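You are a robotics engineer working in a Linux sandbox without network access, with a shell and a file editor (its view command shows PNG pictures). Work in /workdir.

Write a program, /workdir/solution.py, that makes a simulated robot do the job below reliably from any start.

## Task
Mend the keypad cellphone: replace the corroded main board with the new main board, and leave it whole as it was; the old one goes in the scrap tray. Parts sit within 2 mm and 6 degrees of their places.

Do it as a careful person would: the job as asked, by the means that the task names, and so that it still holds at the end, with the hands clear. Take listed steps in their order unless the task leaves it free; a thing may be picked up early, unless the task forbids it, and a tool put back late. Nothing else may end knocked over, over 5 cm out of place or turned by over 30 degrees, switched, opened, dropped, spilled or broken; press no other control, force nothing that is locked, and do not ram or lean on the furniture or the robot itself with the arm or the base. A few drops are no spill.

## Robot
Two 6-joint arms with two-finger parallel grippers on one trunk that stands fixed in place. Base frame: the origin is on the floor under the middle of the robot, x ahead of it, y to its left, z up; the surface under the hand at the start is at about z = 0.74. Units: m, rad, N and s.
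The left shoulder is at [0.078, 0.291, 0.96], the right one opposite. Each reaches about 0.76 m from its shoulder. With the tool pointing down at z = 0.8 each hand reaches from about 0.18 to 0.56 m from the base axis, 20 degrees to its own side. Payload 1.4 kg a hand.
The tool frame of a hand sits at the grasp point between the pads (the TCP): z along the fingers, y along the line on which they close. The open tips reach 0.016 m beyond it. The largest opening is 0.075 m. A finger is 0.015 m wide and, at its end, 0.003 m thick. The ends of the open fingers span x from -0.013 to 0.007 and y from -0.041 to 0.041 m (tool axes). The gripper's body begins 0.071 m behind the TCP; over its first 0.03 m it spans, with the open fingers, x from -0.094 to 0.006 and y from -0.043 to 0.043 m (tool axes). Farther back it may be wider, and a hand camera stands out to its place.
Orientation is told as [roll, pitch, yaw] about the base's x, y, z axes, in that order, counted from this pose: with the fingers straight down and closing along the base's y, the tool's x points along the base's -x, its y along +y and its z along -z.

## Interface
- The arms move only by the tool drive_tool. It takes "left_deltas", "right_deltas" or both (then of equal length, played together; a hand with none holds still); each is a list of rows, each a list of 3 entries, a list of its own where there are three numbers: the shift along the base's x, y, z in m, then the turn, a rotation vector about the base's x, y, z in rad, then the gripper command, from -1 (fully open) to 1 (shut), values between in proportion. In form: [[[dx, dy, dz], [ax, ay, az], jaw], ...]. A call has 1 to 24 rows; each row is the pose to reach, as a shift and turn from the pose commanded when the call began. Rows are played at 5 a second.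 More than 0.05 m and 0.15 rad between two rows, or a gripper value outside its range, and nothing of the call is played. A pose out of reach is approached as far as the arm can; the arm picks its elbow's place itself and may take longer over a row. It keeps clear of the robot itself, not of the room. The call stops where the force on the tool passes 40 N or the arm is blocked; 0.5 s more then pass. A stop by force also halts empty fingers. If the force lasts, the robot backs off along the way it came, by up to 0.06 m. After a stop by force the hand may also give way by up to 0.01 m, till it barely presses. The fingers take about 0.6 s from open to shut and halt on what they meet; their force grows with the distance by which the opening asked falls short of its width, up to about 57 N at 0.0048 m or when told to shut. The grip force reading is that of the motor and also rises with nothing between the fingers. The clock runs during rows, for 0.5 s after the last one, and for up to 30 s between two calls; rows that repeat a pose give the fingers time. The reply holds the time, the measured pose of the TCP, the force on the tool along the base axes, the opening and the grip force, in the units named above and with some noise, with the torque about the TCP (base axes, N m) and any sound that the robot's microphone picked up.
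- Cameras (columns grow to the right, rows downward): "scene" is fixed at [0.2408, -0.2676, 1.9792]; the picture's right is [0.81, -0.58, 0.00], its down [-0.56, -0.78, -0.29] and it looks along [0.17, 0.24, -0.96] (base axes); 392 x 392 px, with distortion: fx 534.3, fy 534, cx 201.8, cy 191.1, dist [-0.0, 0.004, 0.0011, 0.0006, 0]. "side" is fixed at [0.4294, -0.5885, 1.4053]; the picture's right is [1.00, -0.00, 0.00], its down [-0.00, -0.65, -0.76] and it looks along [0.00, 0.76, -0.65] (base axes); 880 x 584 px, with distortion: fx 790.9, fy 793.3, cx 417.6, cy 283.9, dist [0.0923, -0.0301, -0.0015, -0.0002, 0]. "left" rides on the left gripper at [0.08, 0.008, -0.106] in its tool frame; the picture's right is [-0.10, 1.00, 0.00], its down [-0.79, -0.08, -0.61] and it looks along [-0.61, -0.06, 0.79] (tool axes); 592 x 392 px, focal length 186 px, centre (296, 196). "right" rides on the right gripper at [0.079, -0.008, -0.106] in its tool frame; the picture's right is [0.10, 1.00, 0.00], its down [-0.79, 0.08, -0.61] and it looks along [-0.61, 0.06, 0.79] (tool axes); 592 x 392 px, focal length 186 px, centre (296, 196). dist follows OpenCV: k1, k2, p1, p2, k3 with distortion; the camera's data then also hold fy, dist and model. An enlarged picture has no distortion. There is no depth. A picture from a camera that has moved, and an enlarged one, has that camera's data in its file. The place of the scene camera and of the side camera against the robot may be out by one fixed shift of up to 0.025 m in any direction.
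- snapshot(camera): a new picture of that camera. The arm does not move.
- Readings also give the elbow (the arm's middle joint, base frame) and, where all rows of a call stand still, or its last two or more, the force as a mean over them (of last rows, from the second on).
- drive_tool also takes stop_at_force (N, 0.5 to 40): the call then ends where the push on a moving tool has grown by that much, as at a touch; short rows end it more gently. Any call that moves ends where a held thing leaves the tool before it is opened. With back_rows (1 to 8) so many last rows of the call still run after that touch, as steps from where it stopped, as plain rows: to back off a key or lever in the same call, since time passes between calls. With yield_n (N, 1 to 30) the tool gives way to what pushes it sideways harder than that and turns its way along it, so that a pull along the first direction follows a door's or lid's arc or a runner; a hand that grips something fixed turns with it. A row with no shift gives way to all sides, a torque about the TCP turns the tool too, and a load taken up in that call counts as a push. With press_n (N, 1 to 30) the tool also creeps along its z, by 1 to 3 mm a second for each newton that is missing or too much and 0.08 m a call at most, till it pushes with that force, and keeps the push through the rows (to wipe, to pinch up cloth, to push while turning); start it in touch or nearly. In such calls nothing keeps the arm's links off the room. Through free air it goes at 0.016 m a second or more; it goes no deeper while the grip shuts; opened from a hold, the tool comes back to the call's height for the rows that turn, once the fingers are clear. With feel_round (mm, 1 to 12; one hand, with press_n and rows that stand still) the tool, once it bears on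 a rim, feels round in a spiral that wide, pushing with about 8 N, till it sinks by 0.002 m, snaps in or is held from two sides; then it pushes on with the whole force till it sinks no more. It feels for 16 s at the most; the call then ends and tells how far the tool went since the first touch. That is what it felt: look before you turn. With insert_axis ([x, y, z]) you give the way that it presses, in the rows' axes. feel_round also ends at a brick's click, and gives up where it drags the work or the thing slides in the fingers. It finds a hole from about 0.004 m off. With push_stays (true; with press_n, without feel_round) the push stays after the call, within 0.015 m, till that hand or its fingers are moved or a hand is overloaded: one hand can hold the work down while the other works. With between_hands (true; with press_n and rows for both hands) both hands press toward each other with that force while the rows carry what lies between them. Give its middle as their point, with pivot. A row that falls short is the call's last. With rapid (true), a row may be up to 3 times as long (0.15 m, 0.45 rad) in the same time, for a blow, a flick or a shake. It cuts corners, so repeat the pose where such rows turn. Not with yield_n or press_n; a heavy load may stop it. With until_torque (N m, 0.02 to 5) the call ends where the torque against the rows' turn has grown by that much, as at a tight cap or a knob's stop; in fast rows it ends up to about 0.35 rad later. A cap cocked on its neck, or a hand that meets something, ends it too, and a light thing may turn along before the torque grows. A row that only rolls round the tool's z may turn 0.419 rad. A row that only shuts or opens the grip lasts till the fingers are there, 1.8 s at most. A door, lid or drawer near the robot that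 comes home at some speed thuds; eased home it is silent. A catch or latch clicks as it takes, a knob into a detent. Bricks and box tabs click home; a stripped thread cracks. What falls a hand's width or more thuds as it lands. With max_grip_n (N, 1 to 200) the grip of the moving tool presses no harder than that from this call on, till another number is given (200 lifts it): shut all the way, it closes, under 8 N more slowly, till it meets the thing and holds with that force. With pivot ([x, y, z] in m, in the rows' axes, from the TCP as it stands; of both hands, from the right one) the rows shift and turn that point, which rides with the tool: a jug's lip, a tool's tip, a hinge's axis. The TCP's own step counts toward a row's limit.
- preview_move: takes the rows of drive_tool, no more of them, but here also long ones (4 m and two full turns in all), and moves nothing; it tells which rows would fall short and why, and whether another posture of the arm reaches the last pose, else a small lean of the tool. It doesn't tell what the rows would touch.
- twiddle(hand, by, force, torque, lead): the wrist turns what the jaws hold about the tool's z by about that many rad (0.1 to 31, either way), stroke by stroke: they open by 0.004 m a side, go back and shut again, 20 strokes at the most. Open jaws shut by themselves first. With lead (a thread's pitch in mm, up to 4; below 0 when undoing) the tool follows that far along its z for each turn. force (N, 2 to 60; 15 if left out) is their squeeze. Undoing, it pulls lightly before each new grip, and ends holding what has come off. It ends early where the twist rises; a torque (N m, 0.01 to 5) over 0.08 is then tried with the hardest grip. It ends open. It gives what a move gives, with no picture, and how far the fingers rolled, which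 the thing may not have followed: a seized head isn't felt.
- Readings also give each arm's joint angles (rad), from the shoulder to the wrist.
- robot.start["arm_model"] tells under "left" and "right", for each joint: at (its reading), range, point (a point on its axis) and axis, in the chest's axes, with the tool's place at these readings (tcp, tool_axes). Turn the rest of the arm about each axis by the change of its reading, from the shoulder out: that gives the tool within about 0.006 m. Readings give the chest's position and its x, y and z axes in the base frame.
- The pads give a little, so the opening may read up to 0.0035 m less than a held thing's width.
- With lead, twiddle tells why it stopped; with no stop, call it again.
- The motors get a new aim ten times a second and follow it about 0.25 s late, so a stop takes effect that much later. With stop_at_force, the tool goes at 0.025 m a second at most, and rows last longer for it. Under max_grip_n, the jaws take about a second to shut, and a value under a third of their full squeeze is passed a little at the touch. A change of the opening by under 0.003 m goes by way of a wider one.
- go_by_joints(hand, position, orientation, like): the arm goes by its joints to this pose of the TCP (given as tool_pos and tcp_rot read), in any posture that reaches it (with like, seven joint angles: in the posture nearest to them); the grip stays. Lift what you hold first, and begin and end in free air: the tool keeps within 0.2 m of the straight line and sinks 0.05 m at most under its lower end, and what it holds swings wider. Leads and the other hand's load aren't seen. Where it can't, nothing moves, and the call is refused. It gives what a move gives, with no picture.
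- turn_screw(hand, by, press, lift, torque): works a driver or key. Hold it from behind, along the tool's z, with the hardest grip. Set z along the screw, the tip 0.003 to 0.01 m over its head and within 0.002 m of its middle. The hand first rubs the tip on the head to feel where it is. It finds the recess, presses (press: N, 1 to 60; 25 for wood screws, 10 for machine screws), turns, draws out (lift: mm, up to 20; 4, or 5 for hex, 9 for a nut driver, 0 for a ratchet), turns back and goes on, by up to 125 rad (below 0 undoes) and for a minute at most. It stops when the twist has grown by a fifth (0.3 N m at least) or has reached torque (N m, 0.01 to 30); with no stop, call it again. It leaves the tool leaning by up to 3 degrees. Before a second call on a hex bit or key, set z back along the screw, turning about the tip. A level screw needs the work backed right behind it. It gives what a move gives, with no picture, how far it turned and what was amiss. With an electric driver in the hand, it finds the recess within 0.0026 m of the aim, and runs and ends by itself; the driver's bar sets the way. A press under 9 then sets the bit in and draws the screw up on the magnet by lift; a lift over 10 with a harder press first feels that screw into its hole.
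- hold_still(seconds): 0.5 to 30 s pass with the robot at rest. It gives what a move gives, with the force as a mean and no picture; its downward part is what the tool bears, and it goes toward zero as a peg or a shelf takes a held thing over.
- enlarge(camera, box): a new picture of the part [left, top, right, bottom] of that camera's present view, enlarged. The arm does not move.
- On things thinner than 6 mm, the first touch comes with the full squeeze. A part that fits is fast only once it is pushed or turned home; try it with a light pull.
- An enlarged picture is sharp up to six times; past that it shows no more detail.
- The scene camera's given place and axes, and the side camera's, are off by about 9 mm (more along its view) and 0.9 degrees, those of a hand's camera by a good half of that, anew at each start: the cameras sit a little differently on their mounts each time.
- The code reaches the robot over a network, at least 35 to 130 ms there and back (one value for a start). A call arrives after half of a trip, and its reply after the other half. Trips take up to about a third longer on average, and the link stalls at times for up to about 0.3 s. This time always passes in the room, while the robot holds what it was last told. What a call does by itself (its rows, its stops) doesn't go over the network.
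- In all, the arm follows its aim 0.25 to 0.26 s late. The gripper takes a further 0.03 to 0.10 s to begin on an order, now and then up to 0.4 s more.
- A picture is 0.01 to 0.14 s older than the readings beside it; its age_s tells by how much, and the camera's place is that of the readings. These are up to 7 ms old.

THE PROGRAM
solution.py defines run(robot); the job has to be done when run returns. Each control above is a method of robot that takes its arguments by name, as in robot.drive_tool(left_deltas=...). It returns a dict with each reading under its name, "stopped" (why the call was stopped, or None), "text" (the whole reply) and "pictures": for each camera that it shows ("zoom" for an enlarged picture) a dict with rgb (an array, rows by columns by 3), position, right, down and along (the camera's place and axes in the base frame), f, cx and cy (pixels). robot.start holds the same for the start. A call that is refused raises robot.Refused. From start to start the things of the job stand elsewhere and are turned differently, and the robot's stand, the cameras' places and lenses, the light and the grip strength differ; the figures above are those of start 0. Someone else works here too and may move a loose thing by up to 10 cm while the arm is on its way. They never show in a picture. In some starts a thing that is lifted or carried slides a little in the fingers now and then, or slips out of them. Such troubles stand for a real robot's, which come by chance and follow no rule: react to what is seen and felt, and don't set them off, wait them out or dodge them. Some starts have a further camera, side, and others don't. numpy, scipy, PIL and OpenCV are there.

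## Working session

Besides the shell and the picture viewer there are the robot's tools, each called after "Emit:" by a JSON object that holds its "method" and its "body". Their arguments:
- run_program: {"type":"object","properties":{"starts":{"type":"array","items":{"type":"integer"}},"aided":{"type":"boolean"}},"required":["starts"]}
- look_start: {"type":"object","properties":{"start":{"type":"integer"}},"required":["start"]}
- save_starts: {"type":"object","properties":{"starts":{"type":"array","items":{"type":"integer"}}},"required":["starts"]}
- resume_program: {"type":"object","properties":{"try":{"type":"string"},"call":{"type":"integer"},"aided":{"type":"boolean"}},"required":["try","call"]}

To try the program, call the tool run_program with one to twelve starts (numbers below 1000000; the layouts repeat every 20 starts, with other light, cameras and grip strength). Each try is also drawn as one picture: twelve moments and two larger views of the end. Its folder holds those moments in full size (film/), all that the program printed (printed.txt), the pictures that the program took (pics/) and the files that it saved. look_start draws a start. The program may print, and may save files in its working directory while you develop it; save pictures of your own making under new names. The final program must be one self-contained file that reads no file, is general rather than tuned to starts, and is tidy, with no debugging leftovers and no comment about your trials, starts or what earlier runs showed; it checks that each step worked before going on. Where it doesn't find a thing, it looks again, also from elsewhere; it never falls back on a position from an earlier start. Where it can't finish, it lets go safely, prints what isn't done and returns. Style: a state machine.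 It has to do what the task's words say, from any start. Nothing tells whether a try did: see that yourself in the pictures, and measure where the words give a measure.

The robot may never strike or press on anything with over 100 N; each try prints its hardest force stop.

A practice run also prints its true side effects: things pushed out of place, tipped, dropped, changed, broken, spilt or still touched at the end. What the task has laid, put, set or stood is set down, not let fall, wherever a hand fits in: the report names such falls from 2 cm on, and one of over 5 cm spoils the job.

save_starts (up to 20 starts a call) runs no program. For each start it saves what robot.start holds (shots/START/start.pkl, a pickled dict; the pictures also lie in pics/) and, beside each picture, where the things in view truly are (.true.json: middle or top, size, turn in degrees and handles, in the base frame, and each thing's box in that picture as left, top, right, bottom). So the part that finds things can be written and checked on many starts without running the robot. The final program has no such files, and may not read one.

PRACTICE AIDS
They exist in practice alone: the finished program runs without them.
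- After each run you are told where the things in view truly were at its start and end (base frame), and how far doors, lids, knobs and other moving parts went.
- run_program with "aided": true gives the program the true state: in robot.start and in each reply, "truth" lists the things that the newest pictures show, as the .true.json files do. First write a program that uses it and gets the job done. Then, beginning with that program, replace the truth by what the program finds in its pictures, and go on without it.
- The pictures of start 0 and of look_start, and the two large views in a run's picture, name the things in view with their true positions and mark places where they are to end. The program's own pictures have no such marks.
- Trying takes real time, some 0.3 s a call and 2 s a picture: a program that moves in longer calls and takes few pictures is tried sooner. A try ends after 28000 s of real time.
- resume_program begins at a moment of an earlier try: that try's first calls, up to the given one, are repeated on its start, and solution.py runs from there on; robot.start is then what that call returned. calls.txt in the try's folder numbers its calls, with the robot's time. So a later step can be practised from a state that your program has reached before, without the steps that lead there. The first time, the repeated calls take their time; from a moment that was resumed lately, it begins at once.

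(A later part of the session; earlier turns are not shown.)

View /workdir/pics/m_scene.png

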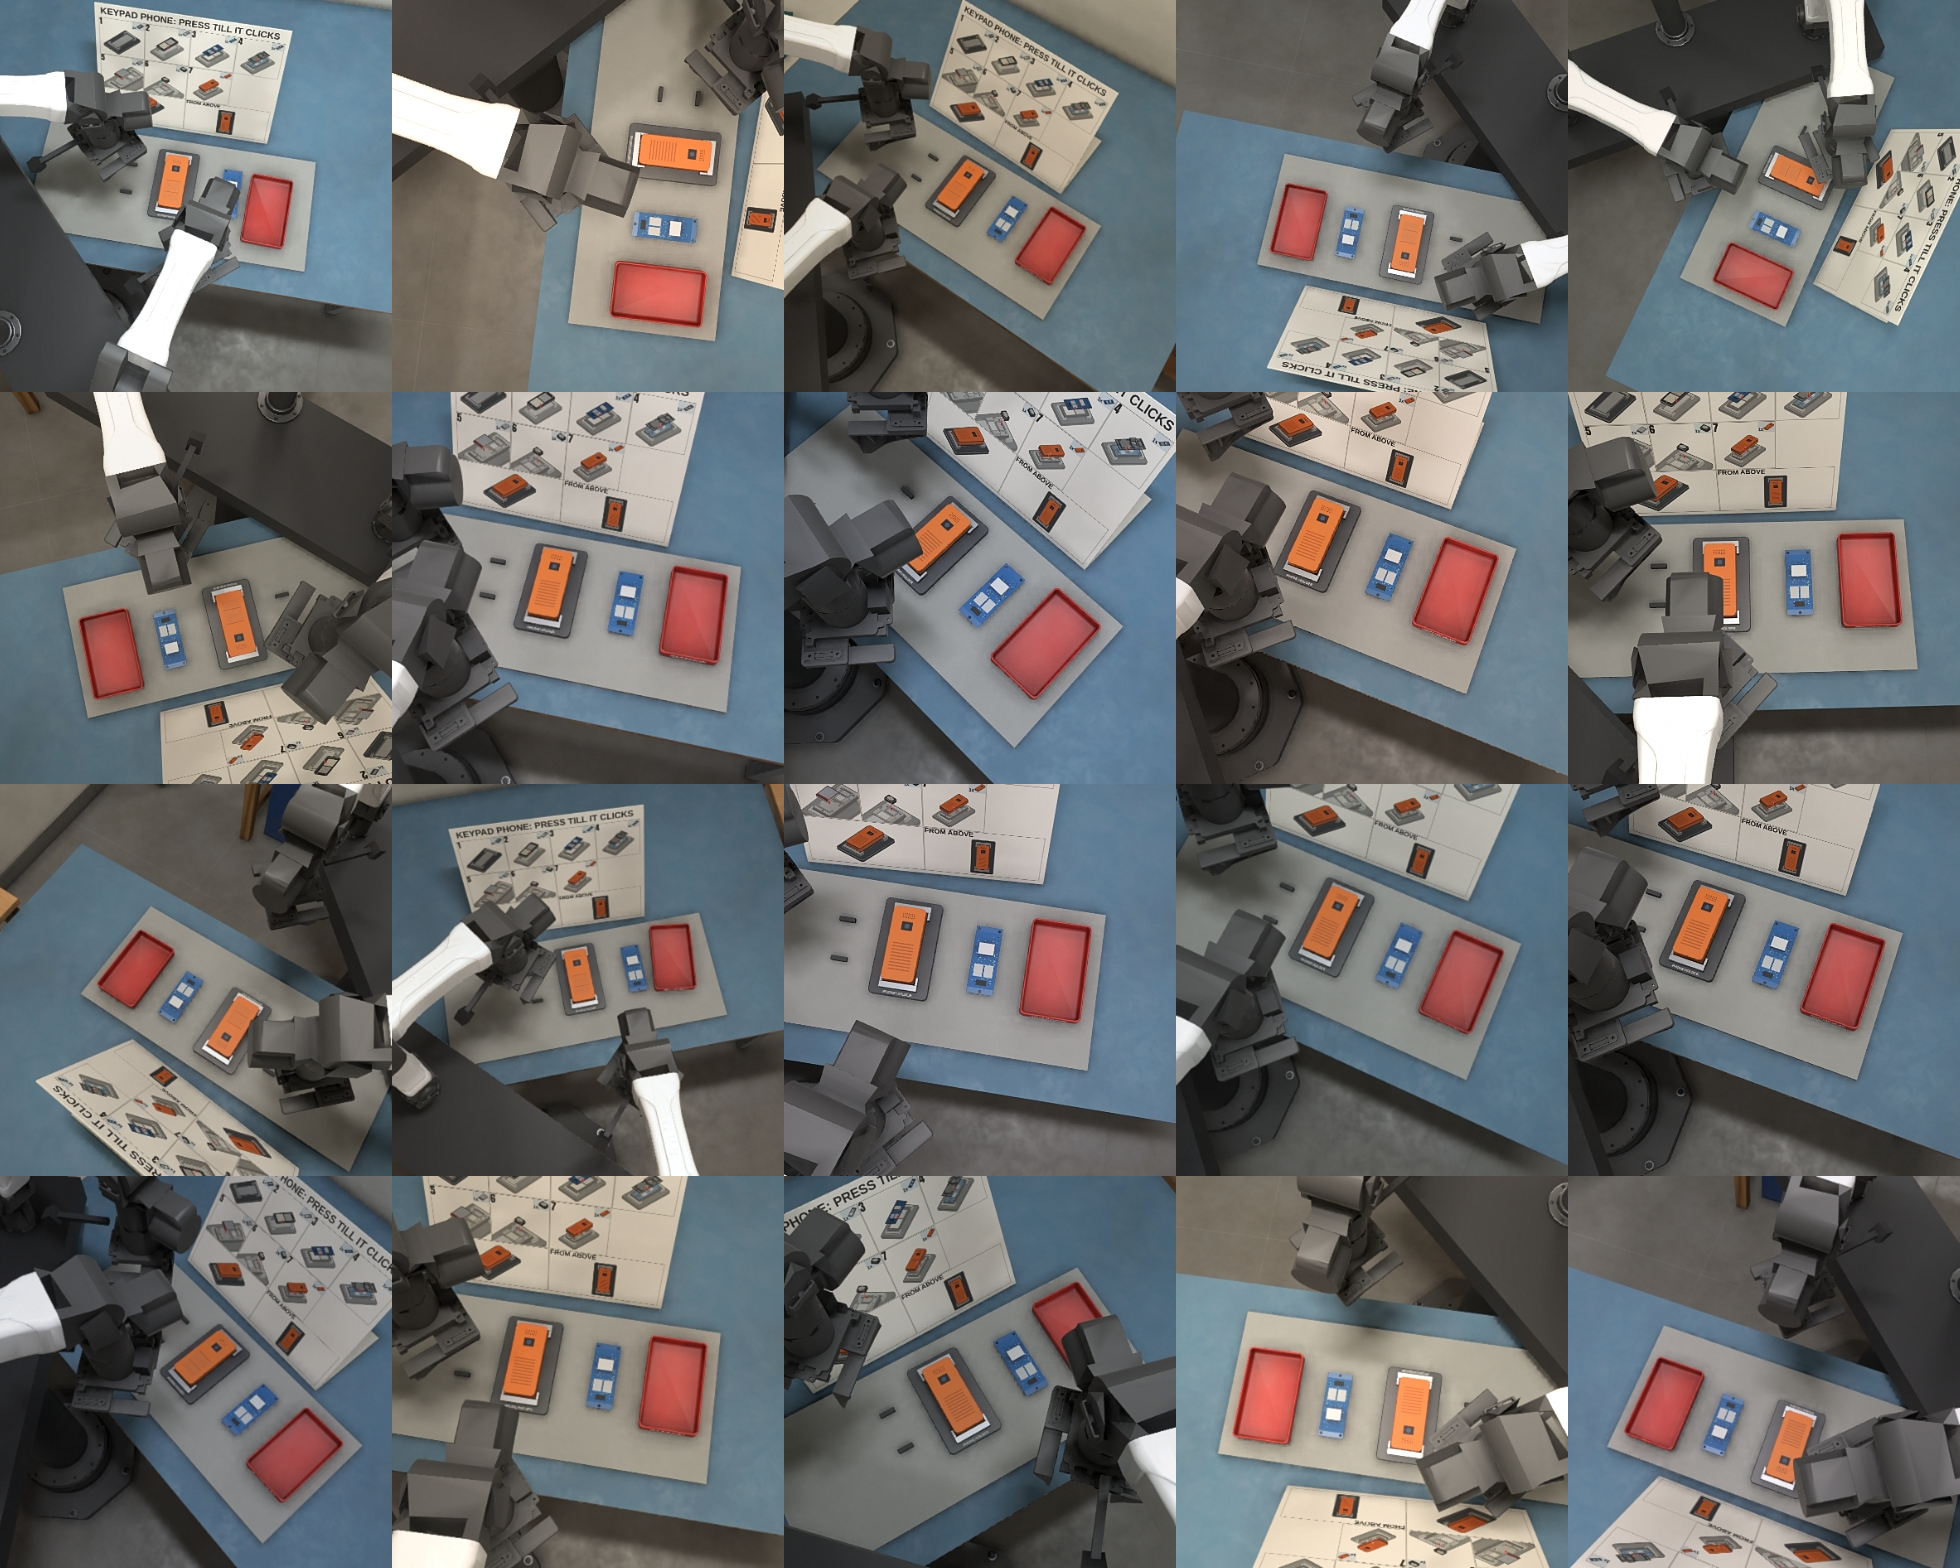

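View /workdir/pics/m_side.png

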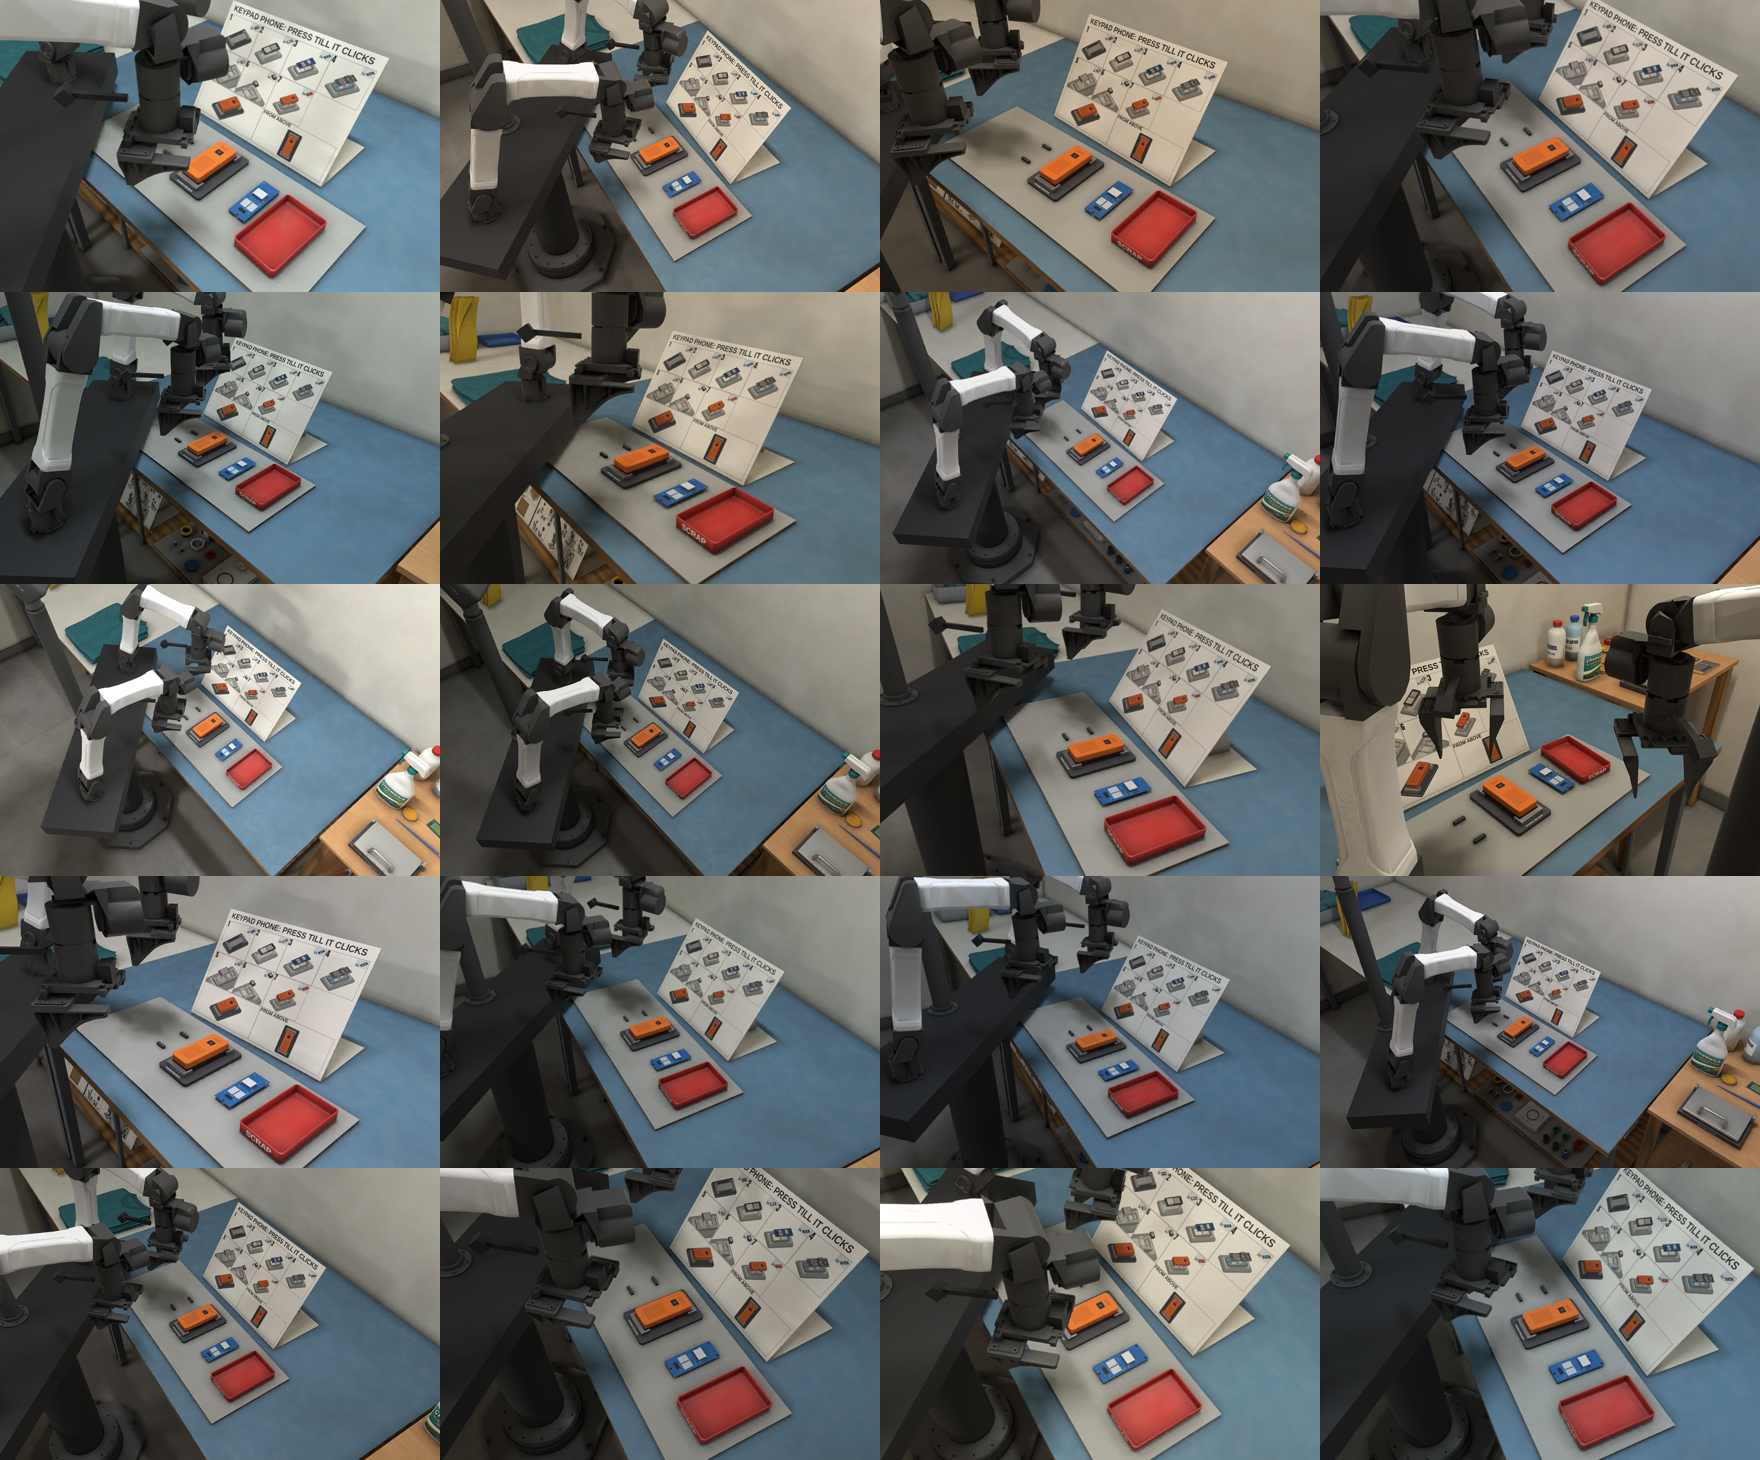

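```bash
cd /workdir; cat > solution.py <<'E'
def run(robot):
    for box in [[400,60,890,400],[440,60,600,200],[560,90,720,230],[660,130,830,270],[410,160,570,290],[480,190,640,310],[540,270,700,380],[240,310,480,450],[420,390,560,490]]:
        r=robot.enlarge(camera="side",box=[box[0],box[1],min(box[2],879),box[3]])
        print(r['text'], {k:(v if k!='rgb' else v.shape) for k,v in r['pictures']['zoom'].items()})
E
```

```text
(no output)
```

Emit:
{"method": "run_program", "body": {"starts": [12], "aided": true}}

```text
start 12: the program ran to its end; ended at 1 s after 9 calls; force stops 0; side effects: none; picture: runs/002_start12/film.png
truly, at the start (base frame, m): new main board middle [0.598, -0.015, 0.76], turned -45.0 degrees; front shell middle [0.503, 0.08, 0.771], turned -45.0 degrees; orange back cover middle [0.503, 0.08, 0.78], turned -45.0 degrees; scrap top [0.683, -0.1, 0.752], turned -45.0 degrees; phone holder middle [0.503, 0.08, 0.758], turned -45.0 degrees; repair board middle [0.489, 0.066, 0.748], turned -45.0 degrees; repair leaflet middle [0.671, 0.249, 0.873], turned -42.0 degrees; scrap tray middle [0.683, -0.1, 0.76], turned -45.0 degrees
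truly, at the end (base frame, m): new main board middle [0.598, -0.015, 0.76], turned -45.0 degrees; front shell middle [0.503, 0.08, 0.771], turned -45.0 degrees; orange back cover middle [0.503, 0.08, 0.78], turned -45.0 degrees; scrap top [0.683, -0.1, 0.752], turned -45.0 degrees; phone holder middle [0.503, 0.08, 0.758], turned -45.0 degrees; repair board middle [0.489, 0.066, 0.748], turned -45.0 degrees; repair leaflet middle [0.671, 0.249, 0.873], turned -42.0 degrees; scrap tray middle [0.683, -0.1, 0.76], turned -45.0 degrees
,  0.8619, -0.5026]), 'f': 1362.0, 'cx': 98.0, 'cy': 381.2, 'age_s': 0.134, 'rgb': (580, 880, 3)}
4.20 times; it has an f, cx and cy of its own {'position': array([ 0.5819, -0.6669,  1.2848]), 'right': array([0.997, 0.078, 0.   ]), 'down': array([ 0.0392, -0.501 , -0.8645]), 'along': array([-0.0674,  0.8619, -0.5026]), 'f': 3319.5, 'cx': 12.7, 'cy': 928.8, 'age_s': 0.105, 'rgb': (580, 880, 3)}
4.18 times; it has an f, cx and cy of its own {'position': array([ 0.5819, -0.6669,  1.2848]), 'right': array([0.997, 0.078, 0.   ]), 'down': array([ 0.0392, -0.501 , -0.8645]), 'along': array([-0.0674,  0.8619, -0.5026]), 'f': 3309.7, 'cx': -480.1, 'cy': 801.5, 'age_s': 0.105, 'rgb': (580, 880, 3)}
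4.20 times; it has an f, cx and cy of its own {'position': array([ 0.5819, -0.6669,  1.2848]), 'right': array([0.997, 0.078, 0.   ]), 'down': array([ 0.0392, -0.501 , -0.8645]), 'along': array([-0.0674,  0.8619, -0.5026]), 'f': 3319.5, 'cx': -909.8, 'cy': 635.7, 'age_s': 0.119, 'rgb': (580, 880, 3)}
4.49 times; it has an f, cx and cy of its own {'position': array([ 0.5819, -0.6669,  1.2848]), 'right': array([0.997, 0.078, 0.   ]), 'down': array([ 0.0392, -0.501 , -0.8645]), 'along': array([-0.0674,  0.8619, -0.5026]), 'f': 3552.0, 'cx': 115.8, 'cy': 552.8, 'age_s': 0.109, 'rgb': (580, 880, 3)}
4.86 times; it has an f, cx and cy of its own {'position': array([ 0.5819, -0.6669,  1.2848]), 'right': array([0.997, 0.078, 0.   ]), 'down': array([ 0.0392, -0.501 , -0.8645]), 'along': array([-0.0674,  0.8619, -0.5026]), 'f': 3845.8, 'cx': -248.6, 'cy': 453.8, 'age_s': 0.123, 'rgb': (580, 880, 3)}
5.30 times; it has an f, cx and cy of its own {'position': array([ 0.5819, -0.6669,  1.2848]), 'right': array([0.997, 0.078, 0.   ]), 'down': array([ 0.0392, -0.501 , -0.8645]), 'along': array([-0.0674,  0.8619, -0.5026]), 'f': 4195.6, 'cx': -624.7, 'cy': 73.2, 'age_s': 0.103, 'rgb': (580, 880, 3)}
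3.68 times; it has an f, cx and cy of its own {'position': array([ 0.5819, -0.6669,  1.2848]), 'right': array([0.997, 0.078, 0.   ]), 'down': array([ 0.0392, -0.501 , -0.8645]), 'along': array([-0.0674,  0.8619, -0.5026]), 'f': 2911.0, 'cx': 650.4, 'cy': -61.4, 'age_s': 0.126, 'rgb': (580, 880, 3)}
5.86 times; it has an f, cx and cy of its own {'position': array([ 0.5819, -0.6669,  1.2848]), 'right': array([0.997, 0.078, 0.   ]), 'down': array([ 0.0392, -0.501 , -0.8645]), 'along': array([-0.0674,  0.8619, -0.5026]), 'f': 4634.7, 'cx': 17.4, 'cy': -618.0, 'age_s': 0.107, 'rgb': (580, 880, 3)}
```

```bash
cd /workdir; ls -R runs/002_start12 | head -60; cat runs/002_start12/calls.txt; cat runs/002_start12/pics/001*.json | head -c 3000
```

```text
runs/002_start12:
calls.txt
film
film.png
pics
printed.txt
solution.py

runs/002_start12/film:
00_0s.png
01_0s.png
02_0s.png
03_0s.png
04_0s.png
05_0s.png
06_1s.png
07_1s.png
08_1s.png
09_1s.png
10_1s.png
11_1s.png

runs/002_start12/pics:
000_left.json
000_left.png
000_right.json
000_right.png
000_scene.json
000_scene.png
000_side.json
000_side.png
001_zoom.json
001_zoom.png
002_zoom.json
002_zoom.png
003_zoom.json
003_zoom.png
004_zoom.json
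004_zoom.png
005_zoom.json
005_zoom.png
006_zoom.json
006_zoom.png
007_zoom.json
007_zoom.png
008_zoom.json
008_zoom.png
009_zoom.json
009_zoom.png
1 0.1 s enlarge
2 0.2 s enlarge
3 0.3 s enlarge
4 0.4 s enlarge
5 0.5 s enlarge
6 0.5 s enlarge
7 0.6 s enlarge
8 0.7 s enlarge
9 0.8 s enlarge
{"position": [0.5819, -0.6669, 1.2848], "right": [0.997, 0.078, 0.0], "down": [0.0392, -0.501, -0.8645], "along": [-0.0674, 0.8619, -0.5026], "f": 1362.0, "cx": 98.0, "cy": 381.2, "age_s": 0.134}
```

View /workdir/runs/002_start12/pics/001_zoom.png

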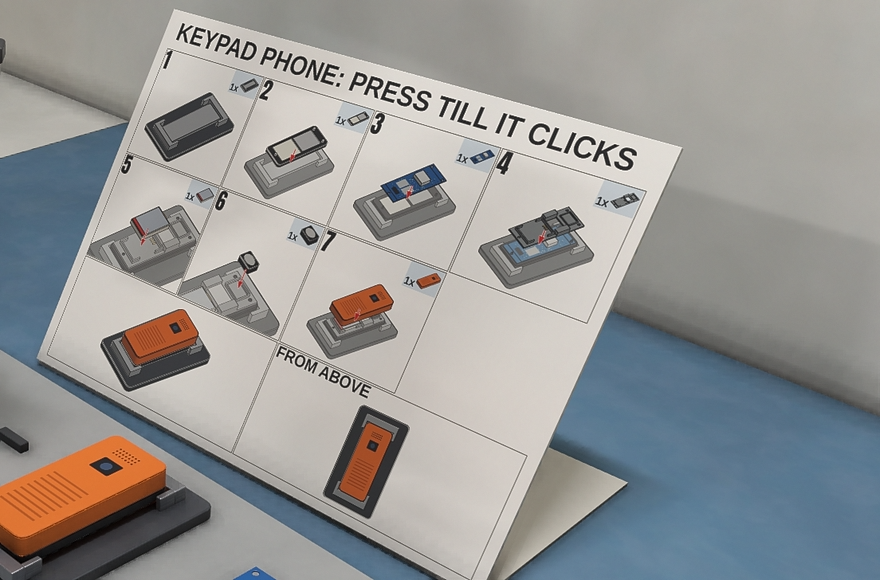

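```bash
cd /workdir; python3 -c "
from PIL import Image
W=Image.new('RGB',(1760,1160))
for i,n in enumerate([2,3,4,5]):
    W.paste(Image.open(f'runs/002_start12/pics/00{n}_zoom.png'),((i%2)*880,(i//2)*580))
W.save('pics/a.png')
for i,n in enumerate([6,7,8,9]):
    W.paste(Image.open(f'runs/002_start12/pics/00{n}_zoom.png'),((i%2)*880,(i//2)*580))
W.save('pics/b.png')
"
```

```text
(no output)
```

View /workdir/pics/a.png

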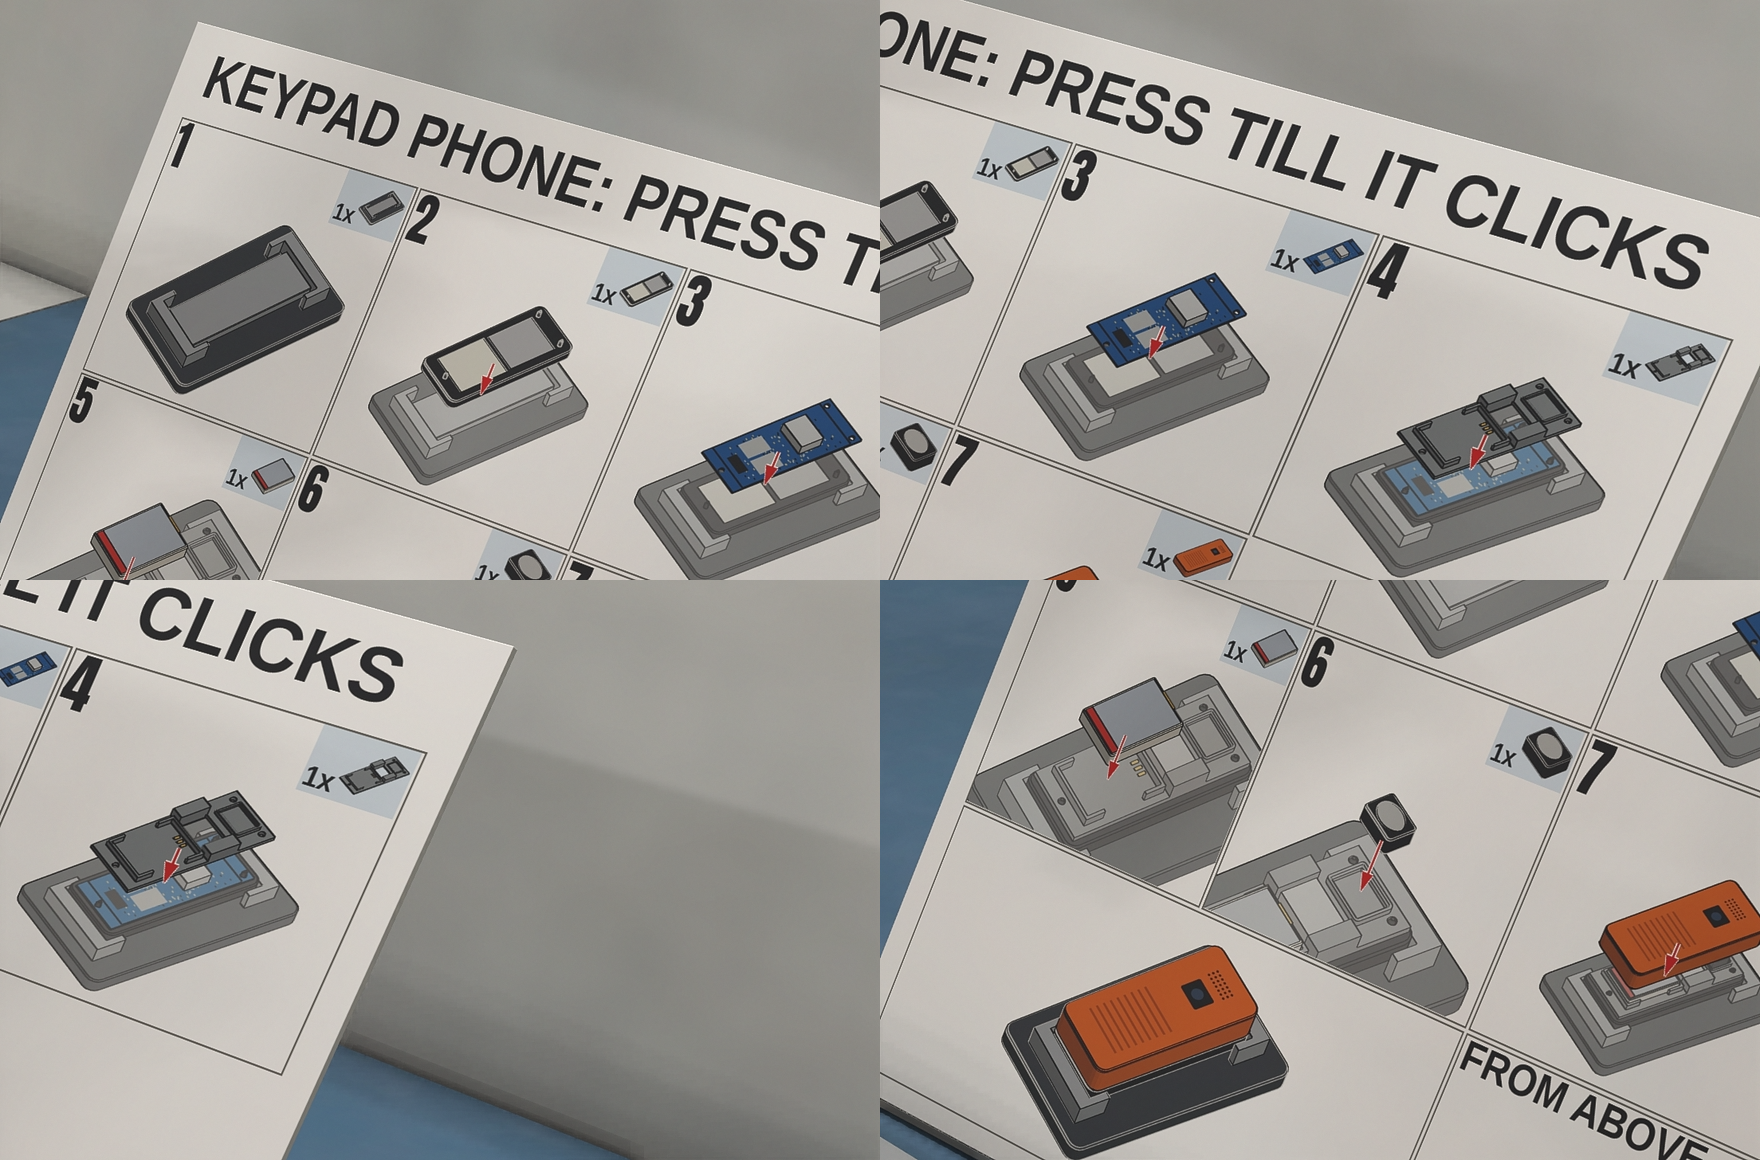

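View /workdir/pics/b.png

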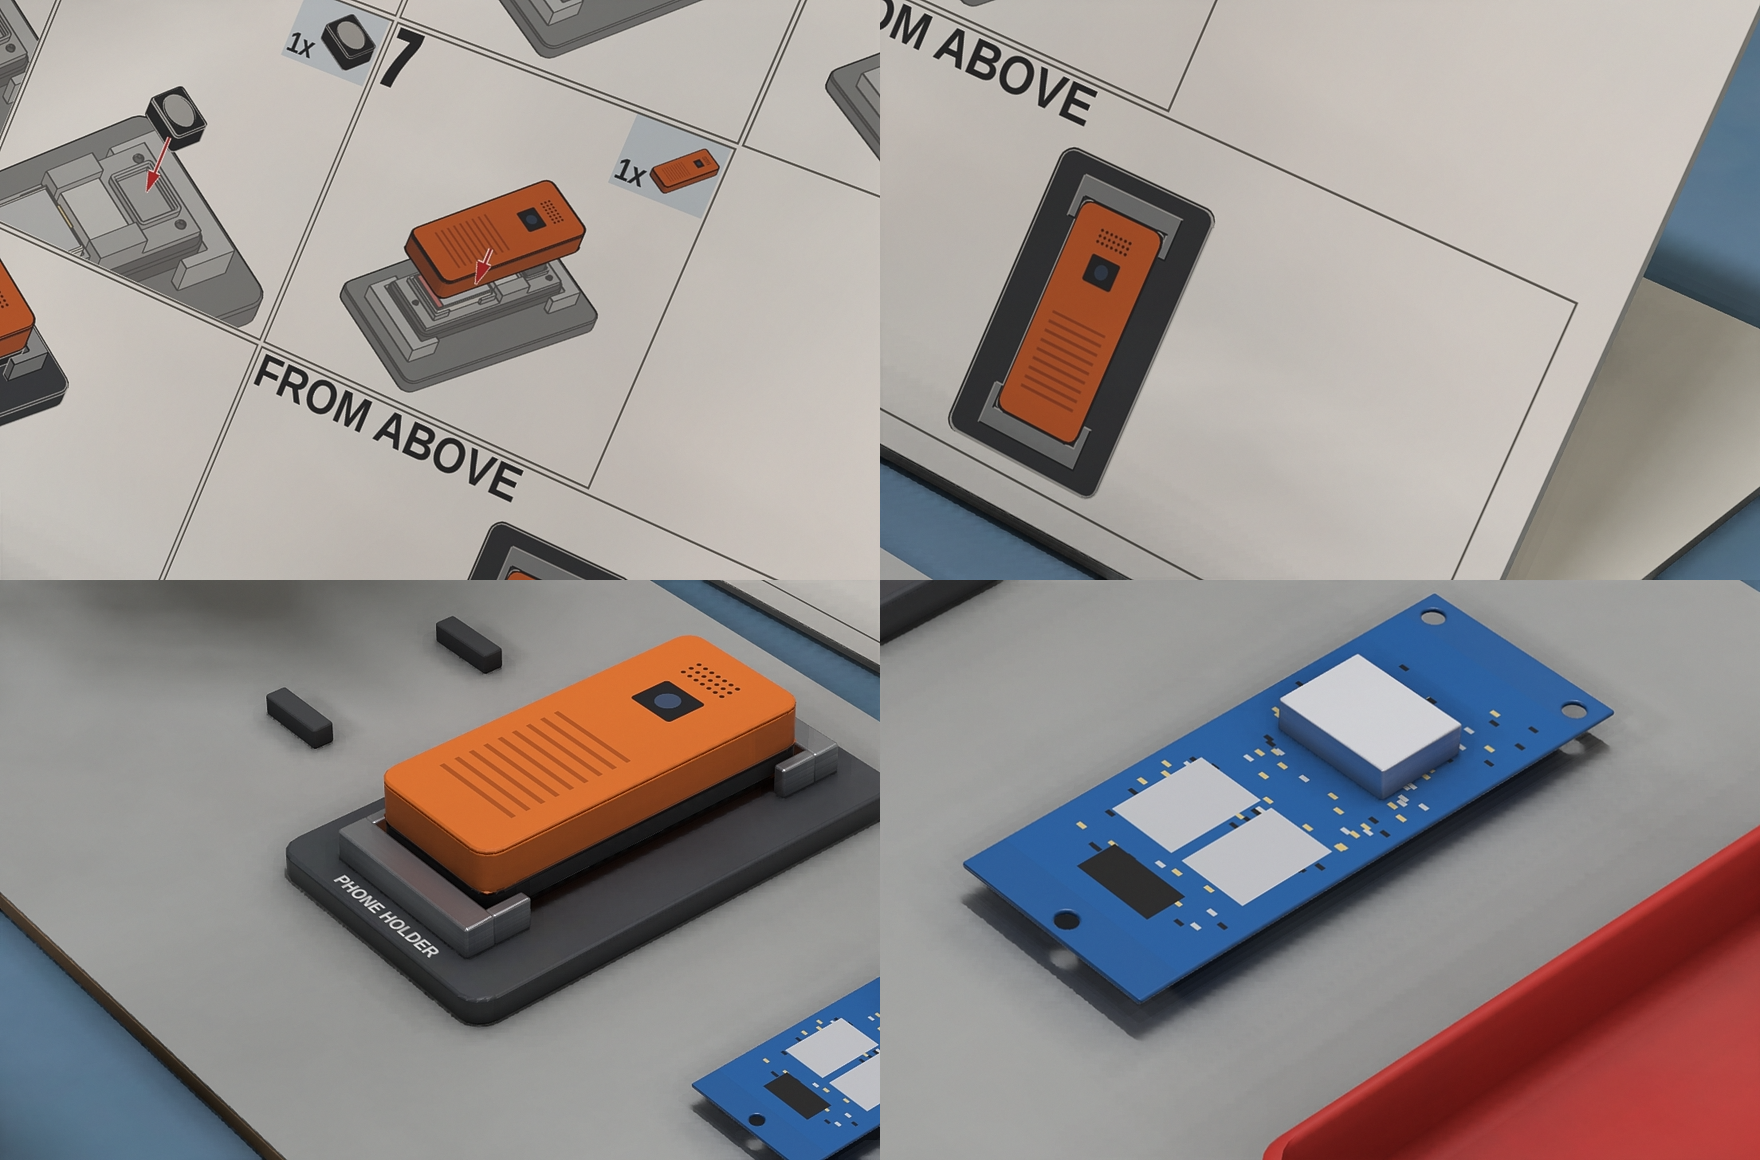

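```bash
mkdir -p /workdir/dev; cd /workdir/dev; cat > kin.py <<'E'
import numpy as np, pickle
from scipy.spatial.transform import Rotation as Rot
from scipy.optimize import least_squares
def rv(v): return Rot.from_rotvec(v).as_matrix()
DOWN=np.diag([-1.,1,-1])
class Arm:
    def __init__(s,st,hand):
        m=st['arm_model'][hand]
        s.at=np.array(m['at']); s.rng=np.array(m['range']); s.pt=np.array(m['point'])+np.array(st['chest position']); s.ax=np.array(m['axis'])
        s.tcp=np.array(m['tcp'])+np.array(st['chest position']); s.R=np.array(m['tool_axes']).T
        s.idx=[0,1,3,4,5,6]
    def fk(s,q):
        R=np.eye(3);t=np.zeros(3)
        for k,i in enumerate(s.idx):
            Ri=rv(s.ax[i]/np.linalg.norm(s.ax[i])*(q[k]-s.at[i])); ti=s.pt[i]-Ri@s.pt[i]
            t=R@ti+t;R=R@Ri
        return R@s.tcp+t,R@s.R
    def ik(s,p,R,q0=None):
        lo,hi=s.rng[s.idx].T
        def f(q):
            pp,RR=s.fk(q)
            return np.r_[pp-p,0.3*Rot.from_matrix(RR@R.T).as_rotvec()]
        r=least_squares(f,s.at[s.idx] if q0 is None else q0,bounds=(lo,hi))
        return r.x,np.linalg.norm(r.fun)
def ori(yaw,pitch=0,roll=0):
    # pitch>0: fingers lean away from the camera side
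    return rv([0,0,np.radians(yaw)])@rv([np.radians(roll),0,0])@rv([0,-np.radians(pitch),0])@DOWN
if __name__=='__main__':
    st=pickle.load(open('../shots/0/start.pkl','rb'))
    L=Arm(st,'left');Rr=Arm(st,'right')
    U=np.array([.7071,-.7071,0]);V=np.array([.7071,.7071,0])
    phones=[(0.432,0.08),(0.503,0.151),(0.361,0.151),(0.503,0.08),(0.467,0.186),(0.467,0.115),(0.467,0.045),(0.397,0.115)]
    def minp(A,p,yaw,mode='pitch',sg=1):
        for a in range(0,70,3):
            R=ori(yaw,a*sg) if mode=='pitch' else ori(yaw,0,a*sg)
            best=None
            q0=A.at[A.idx].copy(); 
            q,e=A.ik(p,R,q0)
            if e<3e-4: return f'{a:2d}(e{q[2]:.2f},w{q[5]:.2f})'
        return '      --       '
    for ph in phones:
        P=np.array([*ph,0.785])
        print(ph)
        for nm,off in [('bat',-0.03*V),('can',0.02*V),('spk',0.045*V),('newcan',0.135*U+0.02*V-[0,0,.012]),('newend',0.135*U-0.045*V-[0,0,.012]),('traycan',0.24*U+0.0*V),('trayend',0.24*U-0.06*V),('rest',-0.1*U+0.02*V)]:
            p=P+off
            print(f'  {nm:8s} L45',minp(L,p,45,sg=-1),'L-135',minp(L,p,-135),'L-135roll',minp(L,p,-135,'roll',1),'L-45',minp(L,p,-45),'R45',minp(Rr,p,45),'R135',minp(Rr,p,135,'roll',-1))
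E
time python3 kin.py
```

```text
(0.432, 0.08)
  bat      L45  0(e1.48,w1.29) L-135  0(e1.58,w-1.65) L-135roll  0(e1.58,w-1.65) L-45  0(e1.24,w-0.17) R45  6(e0.66,w0.01) R135  0(e0.90,w-1.47)
  can      L45  0(e1.36,w1.18) L-135  0(e1.53,w-1.77) L-135roll  0(e1.53,w-1.77) L-45  0(e1.15,w-0.27) R45 18(e0.68,w0.01) R135  6(e0.47,w-1.48)
  spk      L45  0(e1.29,w1.13) L-135  0(e1.50,w-1.82) L-135roll  0(e1.50,w-1.82) L-45  0(e1.08,w-0.32) R45 21(e0.32,w0.01) R135 12(e0.48,w-1.48)
  newcan   L45       --        L-135       --        L-135roll  9(e0.66,w-1.73) L-45 21(e0.62,w-0.22) R45 21(e0.65,w-0.22) R135  6(e0.30,w-1.73)
  newend   L45       --        L-135       --        L-135roll  6(e0.52,w-1.61) L-45 18(e0.61,w-0.11) R45  6(e0.66,w-0.25) R135  0(e1.02,w-1.74)
  traycan  L45       --        L-135       --        L-135roll 33(e0.50,w-1.66) L-45 45(e0.53,w-0.13) R45 24(e0.49,w-0.40) R135  9(e0.46,w-1.93)
  trayend  L45       --        L-135       --        L-135roll 33(e0.59,w-1.58) L-45 42(e0.45,w-0.06) R45  9(e0.24,w-0.44) R135  0(e0.84,w-1.95)
  rest     L45  0(e1.90,w1.08) L-135  0(e2.06,w-1.83) L-135roll  0(e2.06,w-1.83) L-45  0(e1.78,w-0.34) R45 18(e0.41,w0.18) R135 12(e0.62,w-1.29)
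(0.503, 0.151)
  bat      L45  0(e1.20,w1.08) L-135  0(e1.45,w-1.88) L-135roll  0(e1.45,w-1.88) L-45  0(e1.00,w-0.37) R45 27(e0.33,w0.01) R135 18(e0.47,w-1.48)
  can      L45  0(e0.96,w0.99) L-135  0(e1.33,w-1.99) L-135roll  0(e1.33,w-1.99) L-45  0(e0.75,w-0.46) R45 42(e0.66,w0.01) R135 30(e0.36,w-1.50)
  spk      L45  0(e0.78,w0.95) L-135  0(e1.25,w-2.03) L-135roll  0(e1.25,w-2.03) L-45  0(e0.52,w-0.50) R45 48(e0.59,w0.01) R135 39(e0.59,w-1.50)
  newcan   L45       --        L-135       --        L-135roll 15(e0.63,w-1.91) L-45 27(e0.30,w-0.37) R45 45(e0.58,w-0.16) R135 33(e0.59,w-1.70)
  newend   L45       --        L-135       --        L-135roll  9(e0.50,w-1.79) L-45 21(e0.24,w-0.28) R45 27(e0.37,w-0.21) R135 15(e0.44,w-1.72)
  traycan  L45       --        L-135       --        L-135roll 39(e0.49,w-1.80) L-45 54(e0.57,w-0.22) R45 48(e0.41,w-0.28) R135 33(e0.30,w-1.86)
  trayend  L45       --        L-135       --        L-135roll 36(e0.61,w-1.72) L-45 48(e0.56,w-0.17) R45 33(e0.43,w-0.36) R135 18(e0.34,w-1.91)
  rest     L45  0(e1.58,w0.86) L-135       --        L-135roll 60(e2.66,w-2.06) L-45  0(e1.53,w-0.56) R45 42(e0.36,w0.14) R135 36(e0.49,w-1.36)
(0.361, 0.151)
  bat      L45  0(e2.01,w1.21) L-135  0(e2.11,w-1.68) L-135roll  0(e2.11,w-1.68) L-45  0(e1.86,w-0.21) R45  6(e0.33,w0.20) R135  0(e0.60,w-1.28)
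  can      L45  0(e1.91,w1.08) L-135  0(e2.07,w-1.83) L-135roll  0(e2.07,w-1.83) L-45  0(e1.79,w-0.34) R45 18(e0.41,w0.18) R135 12(e0.61,w-1.29)
  spk      L45  0(e1.84,w1.02) L-135  0(e2.03,w-1.90) L-135roll  0(e2.03,w-1.90) L-45  0(e1.74,w-0.40) R45 24(e0.44,w0.17) R135 18(e0.62,w-1.31)
  newcan   L45  0(e1.12,w1.21) L-135  0(e1.31,w-1.75) L-135roll  0(e1.31,w-1.75) L-45  0(e0.80,w-0.25) R45 15(e0.31,w-0.05) R135  6(e0.57,w-1.54)
  newend   L45  0(e1.28,w1.34) L-135  0(e1.37,w-1.61) L-135roll  0(e1.37,w-1.61) L-45  0(e0.95,w-0.12) R45  0(e0.41,w-0.05) R135  0(e1.09,w-1.54)
  traycan  L45       --        L-135       --        L-135roll  9(e0.60,w-1.69) L-45 21(e0.59,w-0.18) R45 15(e0.44,w-0.24) R135  3(e0.53,w-1.74)
  trayend  L45       --        L-135       --        L-135roll  9(e0.67,w-1.58) L-45 18(e0.49,w-0.08) R45  3(e0.66,w-0.26) R135  0(e1.14,w-1.76)
  rest     L45  0(e2.30,w0.90) L-135  0(e2.49,w-1.94) L-135roll  0(e2.49,w-1.94) L-45  0(e2.24,w-0.45) R45 27(e0.62,w0.34) R135 21(e0.54,w-1.13)
(0.503, 0.08)
  bat      L45  0(e0.96,w1.22) L-135  0(e1.18,w-1.75) L-135roll  0(e1.18,w-1.75) L-45  0(e0.49,w-0.24) R45 18(e0.64,w-0.08) R135  6(e0.53,w-1.57)
  can      L45  0(e0.70,w1.13) L-135  0(e1.08,w-1.85) L-135roll  0(e1.08,w-1.85) L-45  3(e0.38,w-0.34) R45 30(e0.66,w-0.07) R135 18(e0.54,w-1.57)
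  spk      L45  0(e0.44,w1.09) L-135  0(e1.00,w-1.90) L-135roll  0(e1.00,w-1.90) L-45  6(e0.49,w-0.39) R45 36(e0.66,w-0.06) R135 24(e0.52,w-1.57)
  newcan   L45       --        L-135       --        L-135roll 21(e0.33,w-1.80) L-45 36(e0.58,w-0.26) R45 36(e0.60,w-0.26) R135 21(e0.41,w-1.80)
  newend   L45       --        L-135       --        L-135roll 18(e0.35,w-1.69) L-45 30(e0.37,w-0.17) R45 21(e0.64,w-0.31) R135  6(e0.50,w-1.82)
  traycan  L45       --        L-135       --        L-135roll 51(e0.43,w-1.69) L-45 66(e0.55,w-0.11) R45 42(e0.44,w-0.40) R135 27(e0.52,w-1.97)
  trayend  L45       --        L-135       --        L-135roll 48(e0.47,w-1.63) L-45 60(e0.52,w-0.08) R45 27(e0.24,w-0.48) R135 12(e0.46,w-2.02)
  rest     L45  0(e1.51,w1.03) L-135  0(e1.74,w-1.92) L-135roll  0(e1.74,w-1.92) L-45  0(e1.38,w-0.41) R45 30(e0.64,w0.09) R135 21(e0.61,w-1.40)
(0.467, 0.186)
  bat      L45  0(e1.52,w1.03) L-135  0(e1.74,w-1.92) L-135roll  0(e1.74,w-1.92) L-45  0(e1.39,w-0.41) R45 30(e0.65,w0.09) R135 21(e0.61,w-1.40)
  can      L45  0(e1.33,w0.94) L-135  0(e1.63,w-2.03) L-135roll  0(e1.63,w-2.03) L-45  0(e1.22,w-0.50) R45 42(e0.61,w0.07) R135 33(e0.54,w-1.42)
  spk      L45  0(e1.21,w0.89) L-135       --        L-135roll 54(e2.41,w-2.05) L-45  0(e1.11,w-0.55) R45 48(e0.54,w0.06) R135 39(e0.41,w-1.44)
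  newcan   L45       --        L-135       --        L-135roll  3(e0.63,w-1.93) L-45 18(e0.65,w-0.41) R45 42(e0.56,w-0.10) R135 30(e0.47,w-1.62)
  newend   L45       --        L-135  0(e0.75,w-1.80) L-135roll  0(e0.75,w-1.80) L-45 12(e0.65,w-0.30) R45 27(e0.66,w-0.13) R135 15(e0.61,w-1.63)
  traycan  L45       --        L-135       --        L-135roll 27(e0.63,w-1.84) L-45 39(e0.46,w-0.29) R45 42(e0.33,w-0.24) R135 30(e0.53,w-1.79)
  trayend  L45       --        L-135       --        L-135roll 21(e0.41,w-1.74) L-45 36(e0.66,w-0.21) R45 30(e0.65,w-0.29) R135 15(e0.52,w-1.82)
  rest     L45  0(e1.80,w0.78) L-135       --        L-135roll       --        L-45  0(e1.77,w-0.63) R45 45(e0.35,w0.19) R135 42(e0.59,w-1.30)
(0.467, 0.115)
  bat      L45  0(e1.36,w1.18) L-135  0(e1.54,w-1.77) L-135roll  0(e1.54,w-1.77) L-45  0(e1.15,w-0.27) R45 15(e0.28,w0.01) R135  6(e0.48,w-1.48)
  can      L45  0(e1.20,w1.09) L-135  0(e1.45,w-1.88) L-135roll  0(e1.45,w-1.88) L-45  0(e1.00,w-0.37) R45 27(e0.39,w0.01) R135 18(e0.50,w-1.48)
  spk      L45  0(e1.09,w1.04) L-135  0(e1.40,w-1.93) L-135roll  0(e1.40,w-1.93) L-45  0(e0.89,w-0.41) R45 33(e0.39,w0.01) R135 24(e0.48,w-1.49)
  newcan   L45       --        L-135       --        L-135roll  9(e0.37,w-1.81) L-45 24(e0.58,w-0.30) R45 30(e0.24,w-0.20) R135 18(e0.35,w-1.72)
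  newend   L45       --        L-135       --        L-135roll  6(e0.37,w-1.70) L-45 18(e0.33,w-0.19) R45 15(e0.35,w-0.23) R135  3(e0.46,w-1.73)
  traycan  L45       --        L-135       --        L-135roll 36(e0.57,w-1.73) L-45 48(e0.50,w-0.18) R45 36(e0.53,w-0.35) R135 21(e0.48,w-1.90)
  trayend  L45       --        L-135       --        L-135roll 33(e0.53,w-1.65) L-45 45(e0.58,w-0.12) R45 21(e0.41,w-0.41) R135  6(e0.37,w-1.93)
  rest     L45  0(e1.77,w0.96) L-135  0(e1.99,w-1.97) L-135roll  0(e1.99,w-1.97) L-45  0(e1.68,w-0.45) R45 30(e0.48,w0.16) R135 24(e0.62,w-1.32)
(0.467, 0.045)
  bat      L45  0(e1.11,w1.32) L-135  0(e1.23,w-1.64) L-135roll  0(e1.23,w-1.64) L-45  0(e0.71,w-0.15) R45  6(e0.62,w-0.08) R135  0(e0.93,w-1.57)
  can      L45  0(e0.96,w1.22) L-135  0(e1.18,w-1.75) L-135roll  0(e1.18,w-1.75) L-45  0(e0.51,w-0.24) R45 18(e0.65,w-0.08) R135  6(e0.54,w-1.57)
  spk      L45  0(e0.86,w1.17) L-135  0(e1.14,w-1.80) L-135roll  0(e1.14,w-1.80) L-45  3(e0.63,w-0.29) R45 24(e0.66,w-0.07) R135 12(e0.55,w-1.57)
  newcan   L45       --        L-135       --        L-135roll 21(e0.66,w-1.71) L-45 33(e0.64,w-0.19) R45 24(e0.60,w-0.30) R135  9(e0.43,w-1.82)
  newend   L45       --        L-135       --        L-135roll 18(e0.54,w-1.60) L-45 30(e0.63,w-0.10) R45  9(e0.61,w-0.34) R135  0(e0.91,w-1.84)
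  traycan  L45       --        L-135       --        L-135roll 48(e0.46,w-1.64) L-45 60(e0.49,w-0.09) R45 30(e0.45,w-0.47) R135 15(e0.55,w-2.01)
  trayend  L45       --        L-135       --        L-135roll 48(e0.56,w-1.57) L-45 57(e0.48,w-0.04) R45 18(e0.62,w-0.53) R135  0(e0.46,w-2.04)
  rest     L45  0(e1.66,w1.13) L-135  0(e1.82,w-1.79) L-135roll  0(e1.82,w-1.79) L-45  0(e1.51,w-0.30) R45 18(e0.62,w0.10) R135  9(e0.61,w-1.38)
(0.397, 0.115)
  bat      L45  0(e1.76,w1.25) L-135  0(e1.86,w-1.66) L-135roll  0(e1.86,w-1.66) L-45  0(e1.58,w-0.19) R45  6(e0.60,w0.10) R135  0(e0.81,w-1.38)
  can      L45  0(e1.66,w1.14) L-135  0(e1.82,w-1.79) L-135roll  0(e1.82,w-1.79) L-45  0(e1.50,w-0.30) R45 18(e0.63,w0.10) R135  9(e0.61,w-1.39)
  spk      L45  0(e1.59,w1.08) L-135  0(e1.78,w-1.86) L-135roll  0(e1.78,w-1.86) L-45  0(e1.45,w-0.35) R45 24(e0.64,w0.09) R135 15(e0.62,w-1.39)
  newcan   L45  0(e0.38,w1.24) L-135  0(e0.83,w-1.74) L-135roll  0(e0.83,w-1.74) L-45  9(e0.58,w-0.24) R45 18(e0.59,w-0.14) R135  6(e0.54,w-1.64)
  newend   L45  0(e0.77,w1.36) L-135  0(e0.92,w-1.61) L-135roll  0(e0.92,w-1.61) L-45  6(e0.57,w-0.12) R45  3(e0.61,w-0.15) R135  0(e1.08,w-1.64)
  traycan  L45       --        L-135       --        L-135roll 21(e0.58,w-1.68) L-45 33(e0.59,w-0.16) R45 21(e0.67,w-0.32) R135  6(e0.56,w-1.84)
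  trayend  L45       --        L-135       --        L-135roll 21(e0.65,w-1.58) L-45 30(e0.50,w-0.07) R45  6(e0.58,w-0.35) R135  0(e1.03,w-1.86)
  rest     L45  0(e2.11,w1.00) L-135  0(e2.28,w-1.87) L-135roll  0(e2.28,w-1.87) L-45  0(e2.02,w-0.39) R45 21(e0.43,w0.27) R135 15(e0.51,w-1.21)
real	3m9.977s
user	3m9.269s
sys	0m0.239s
```

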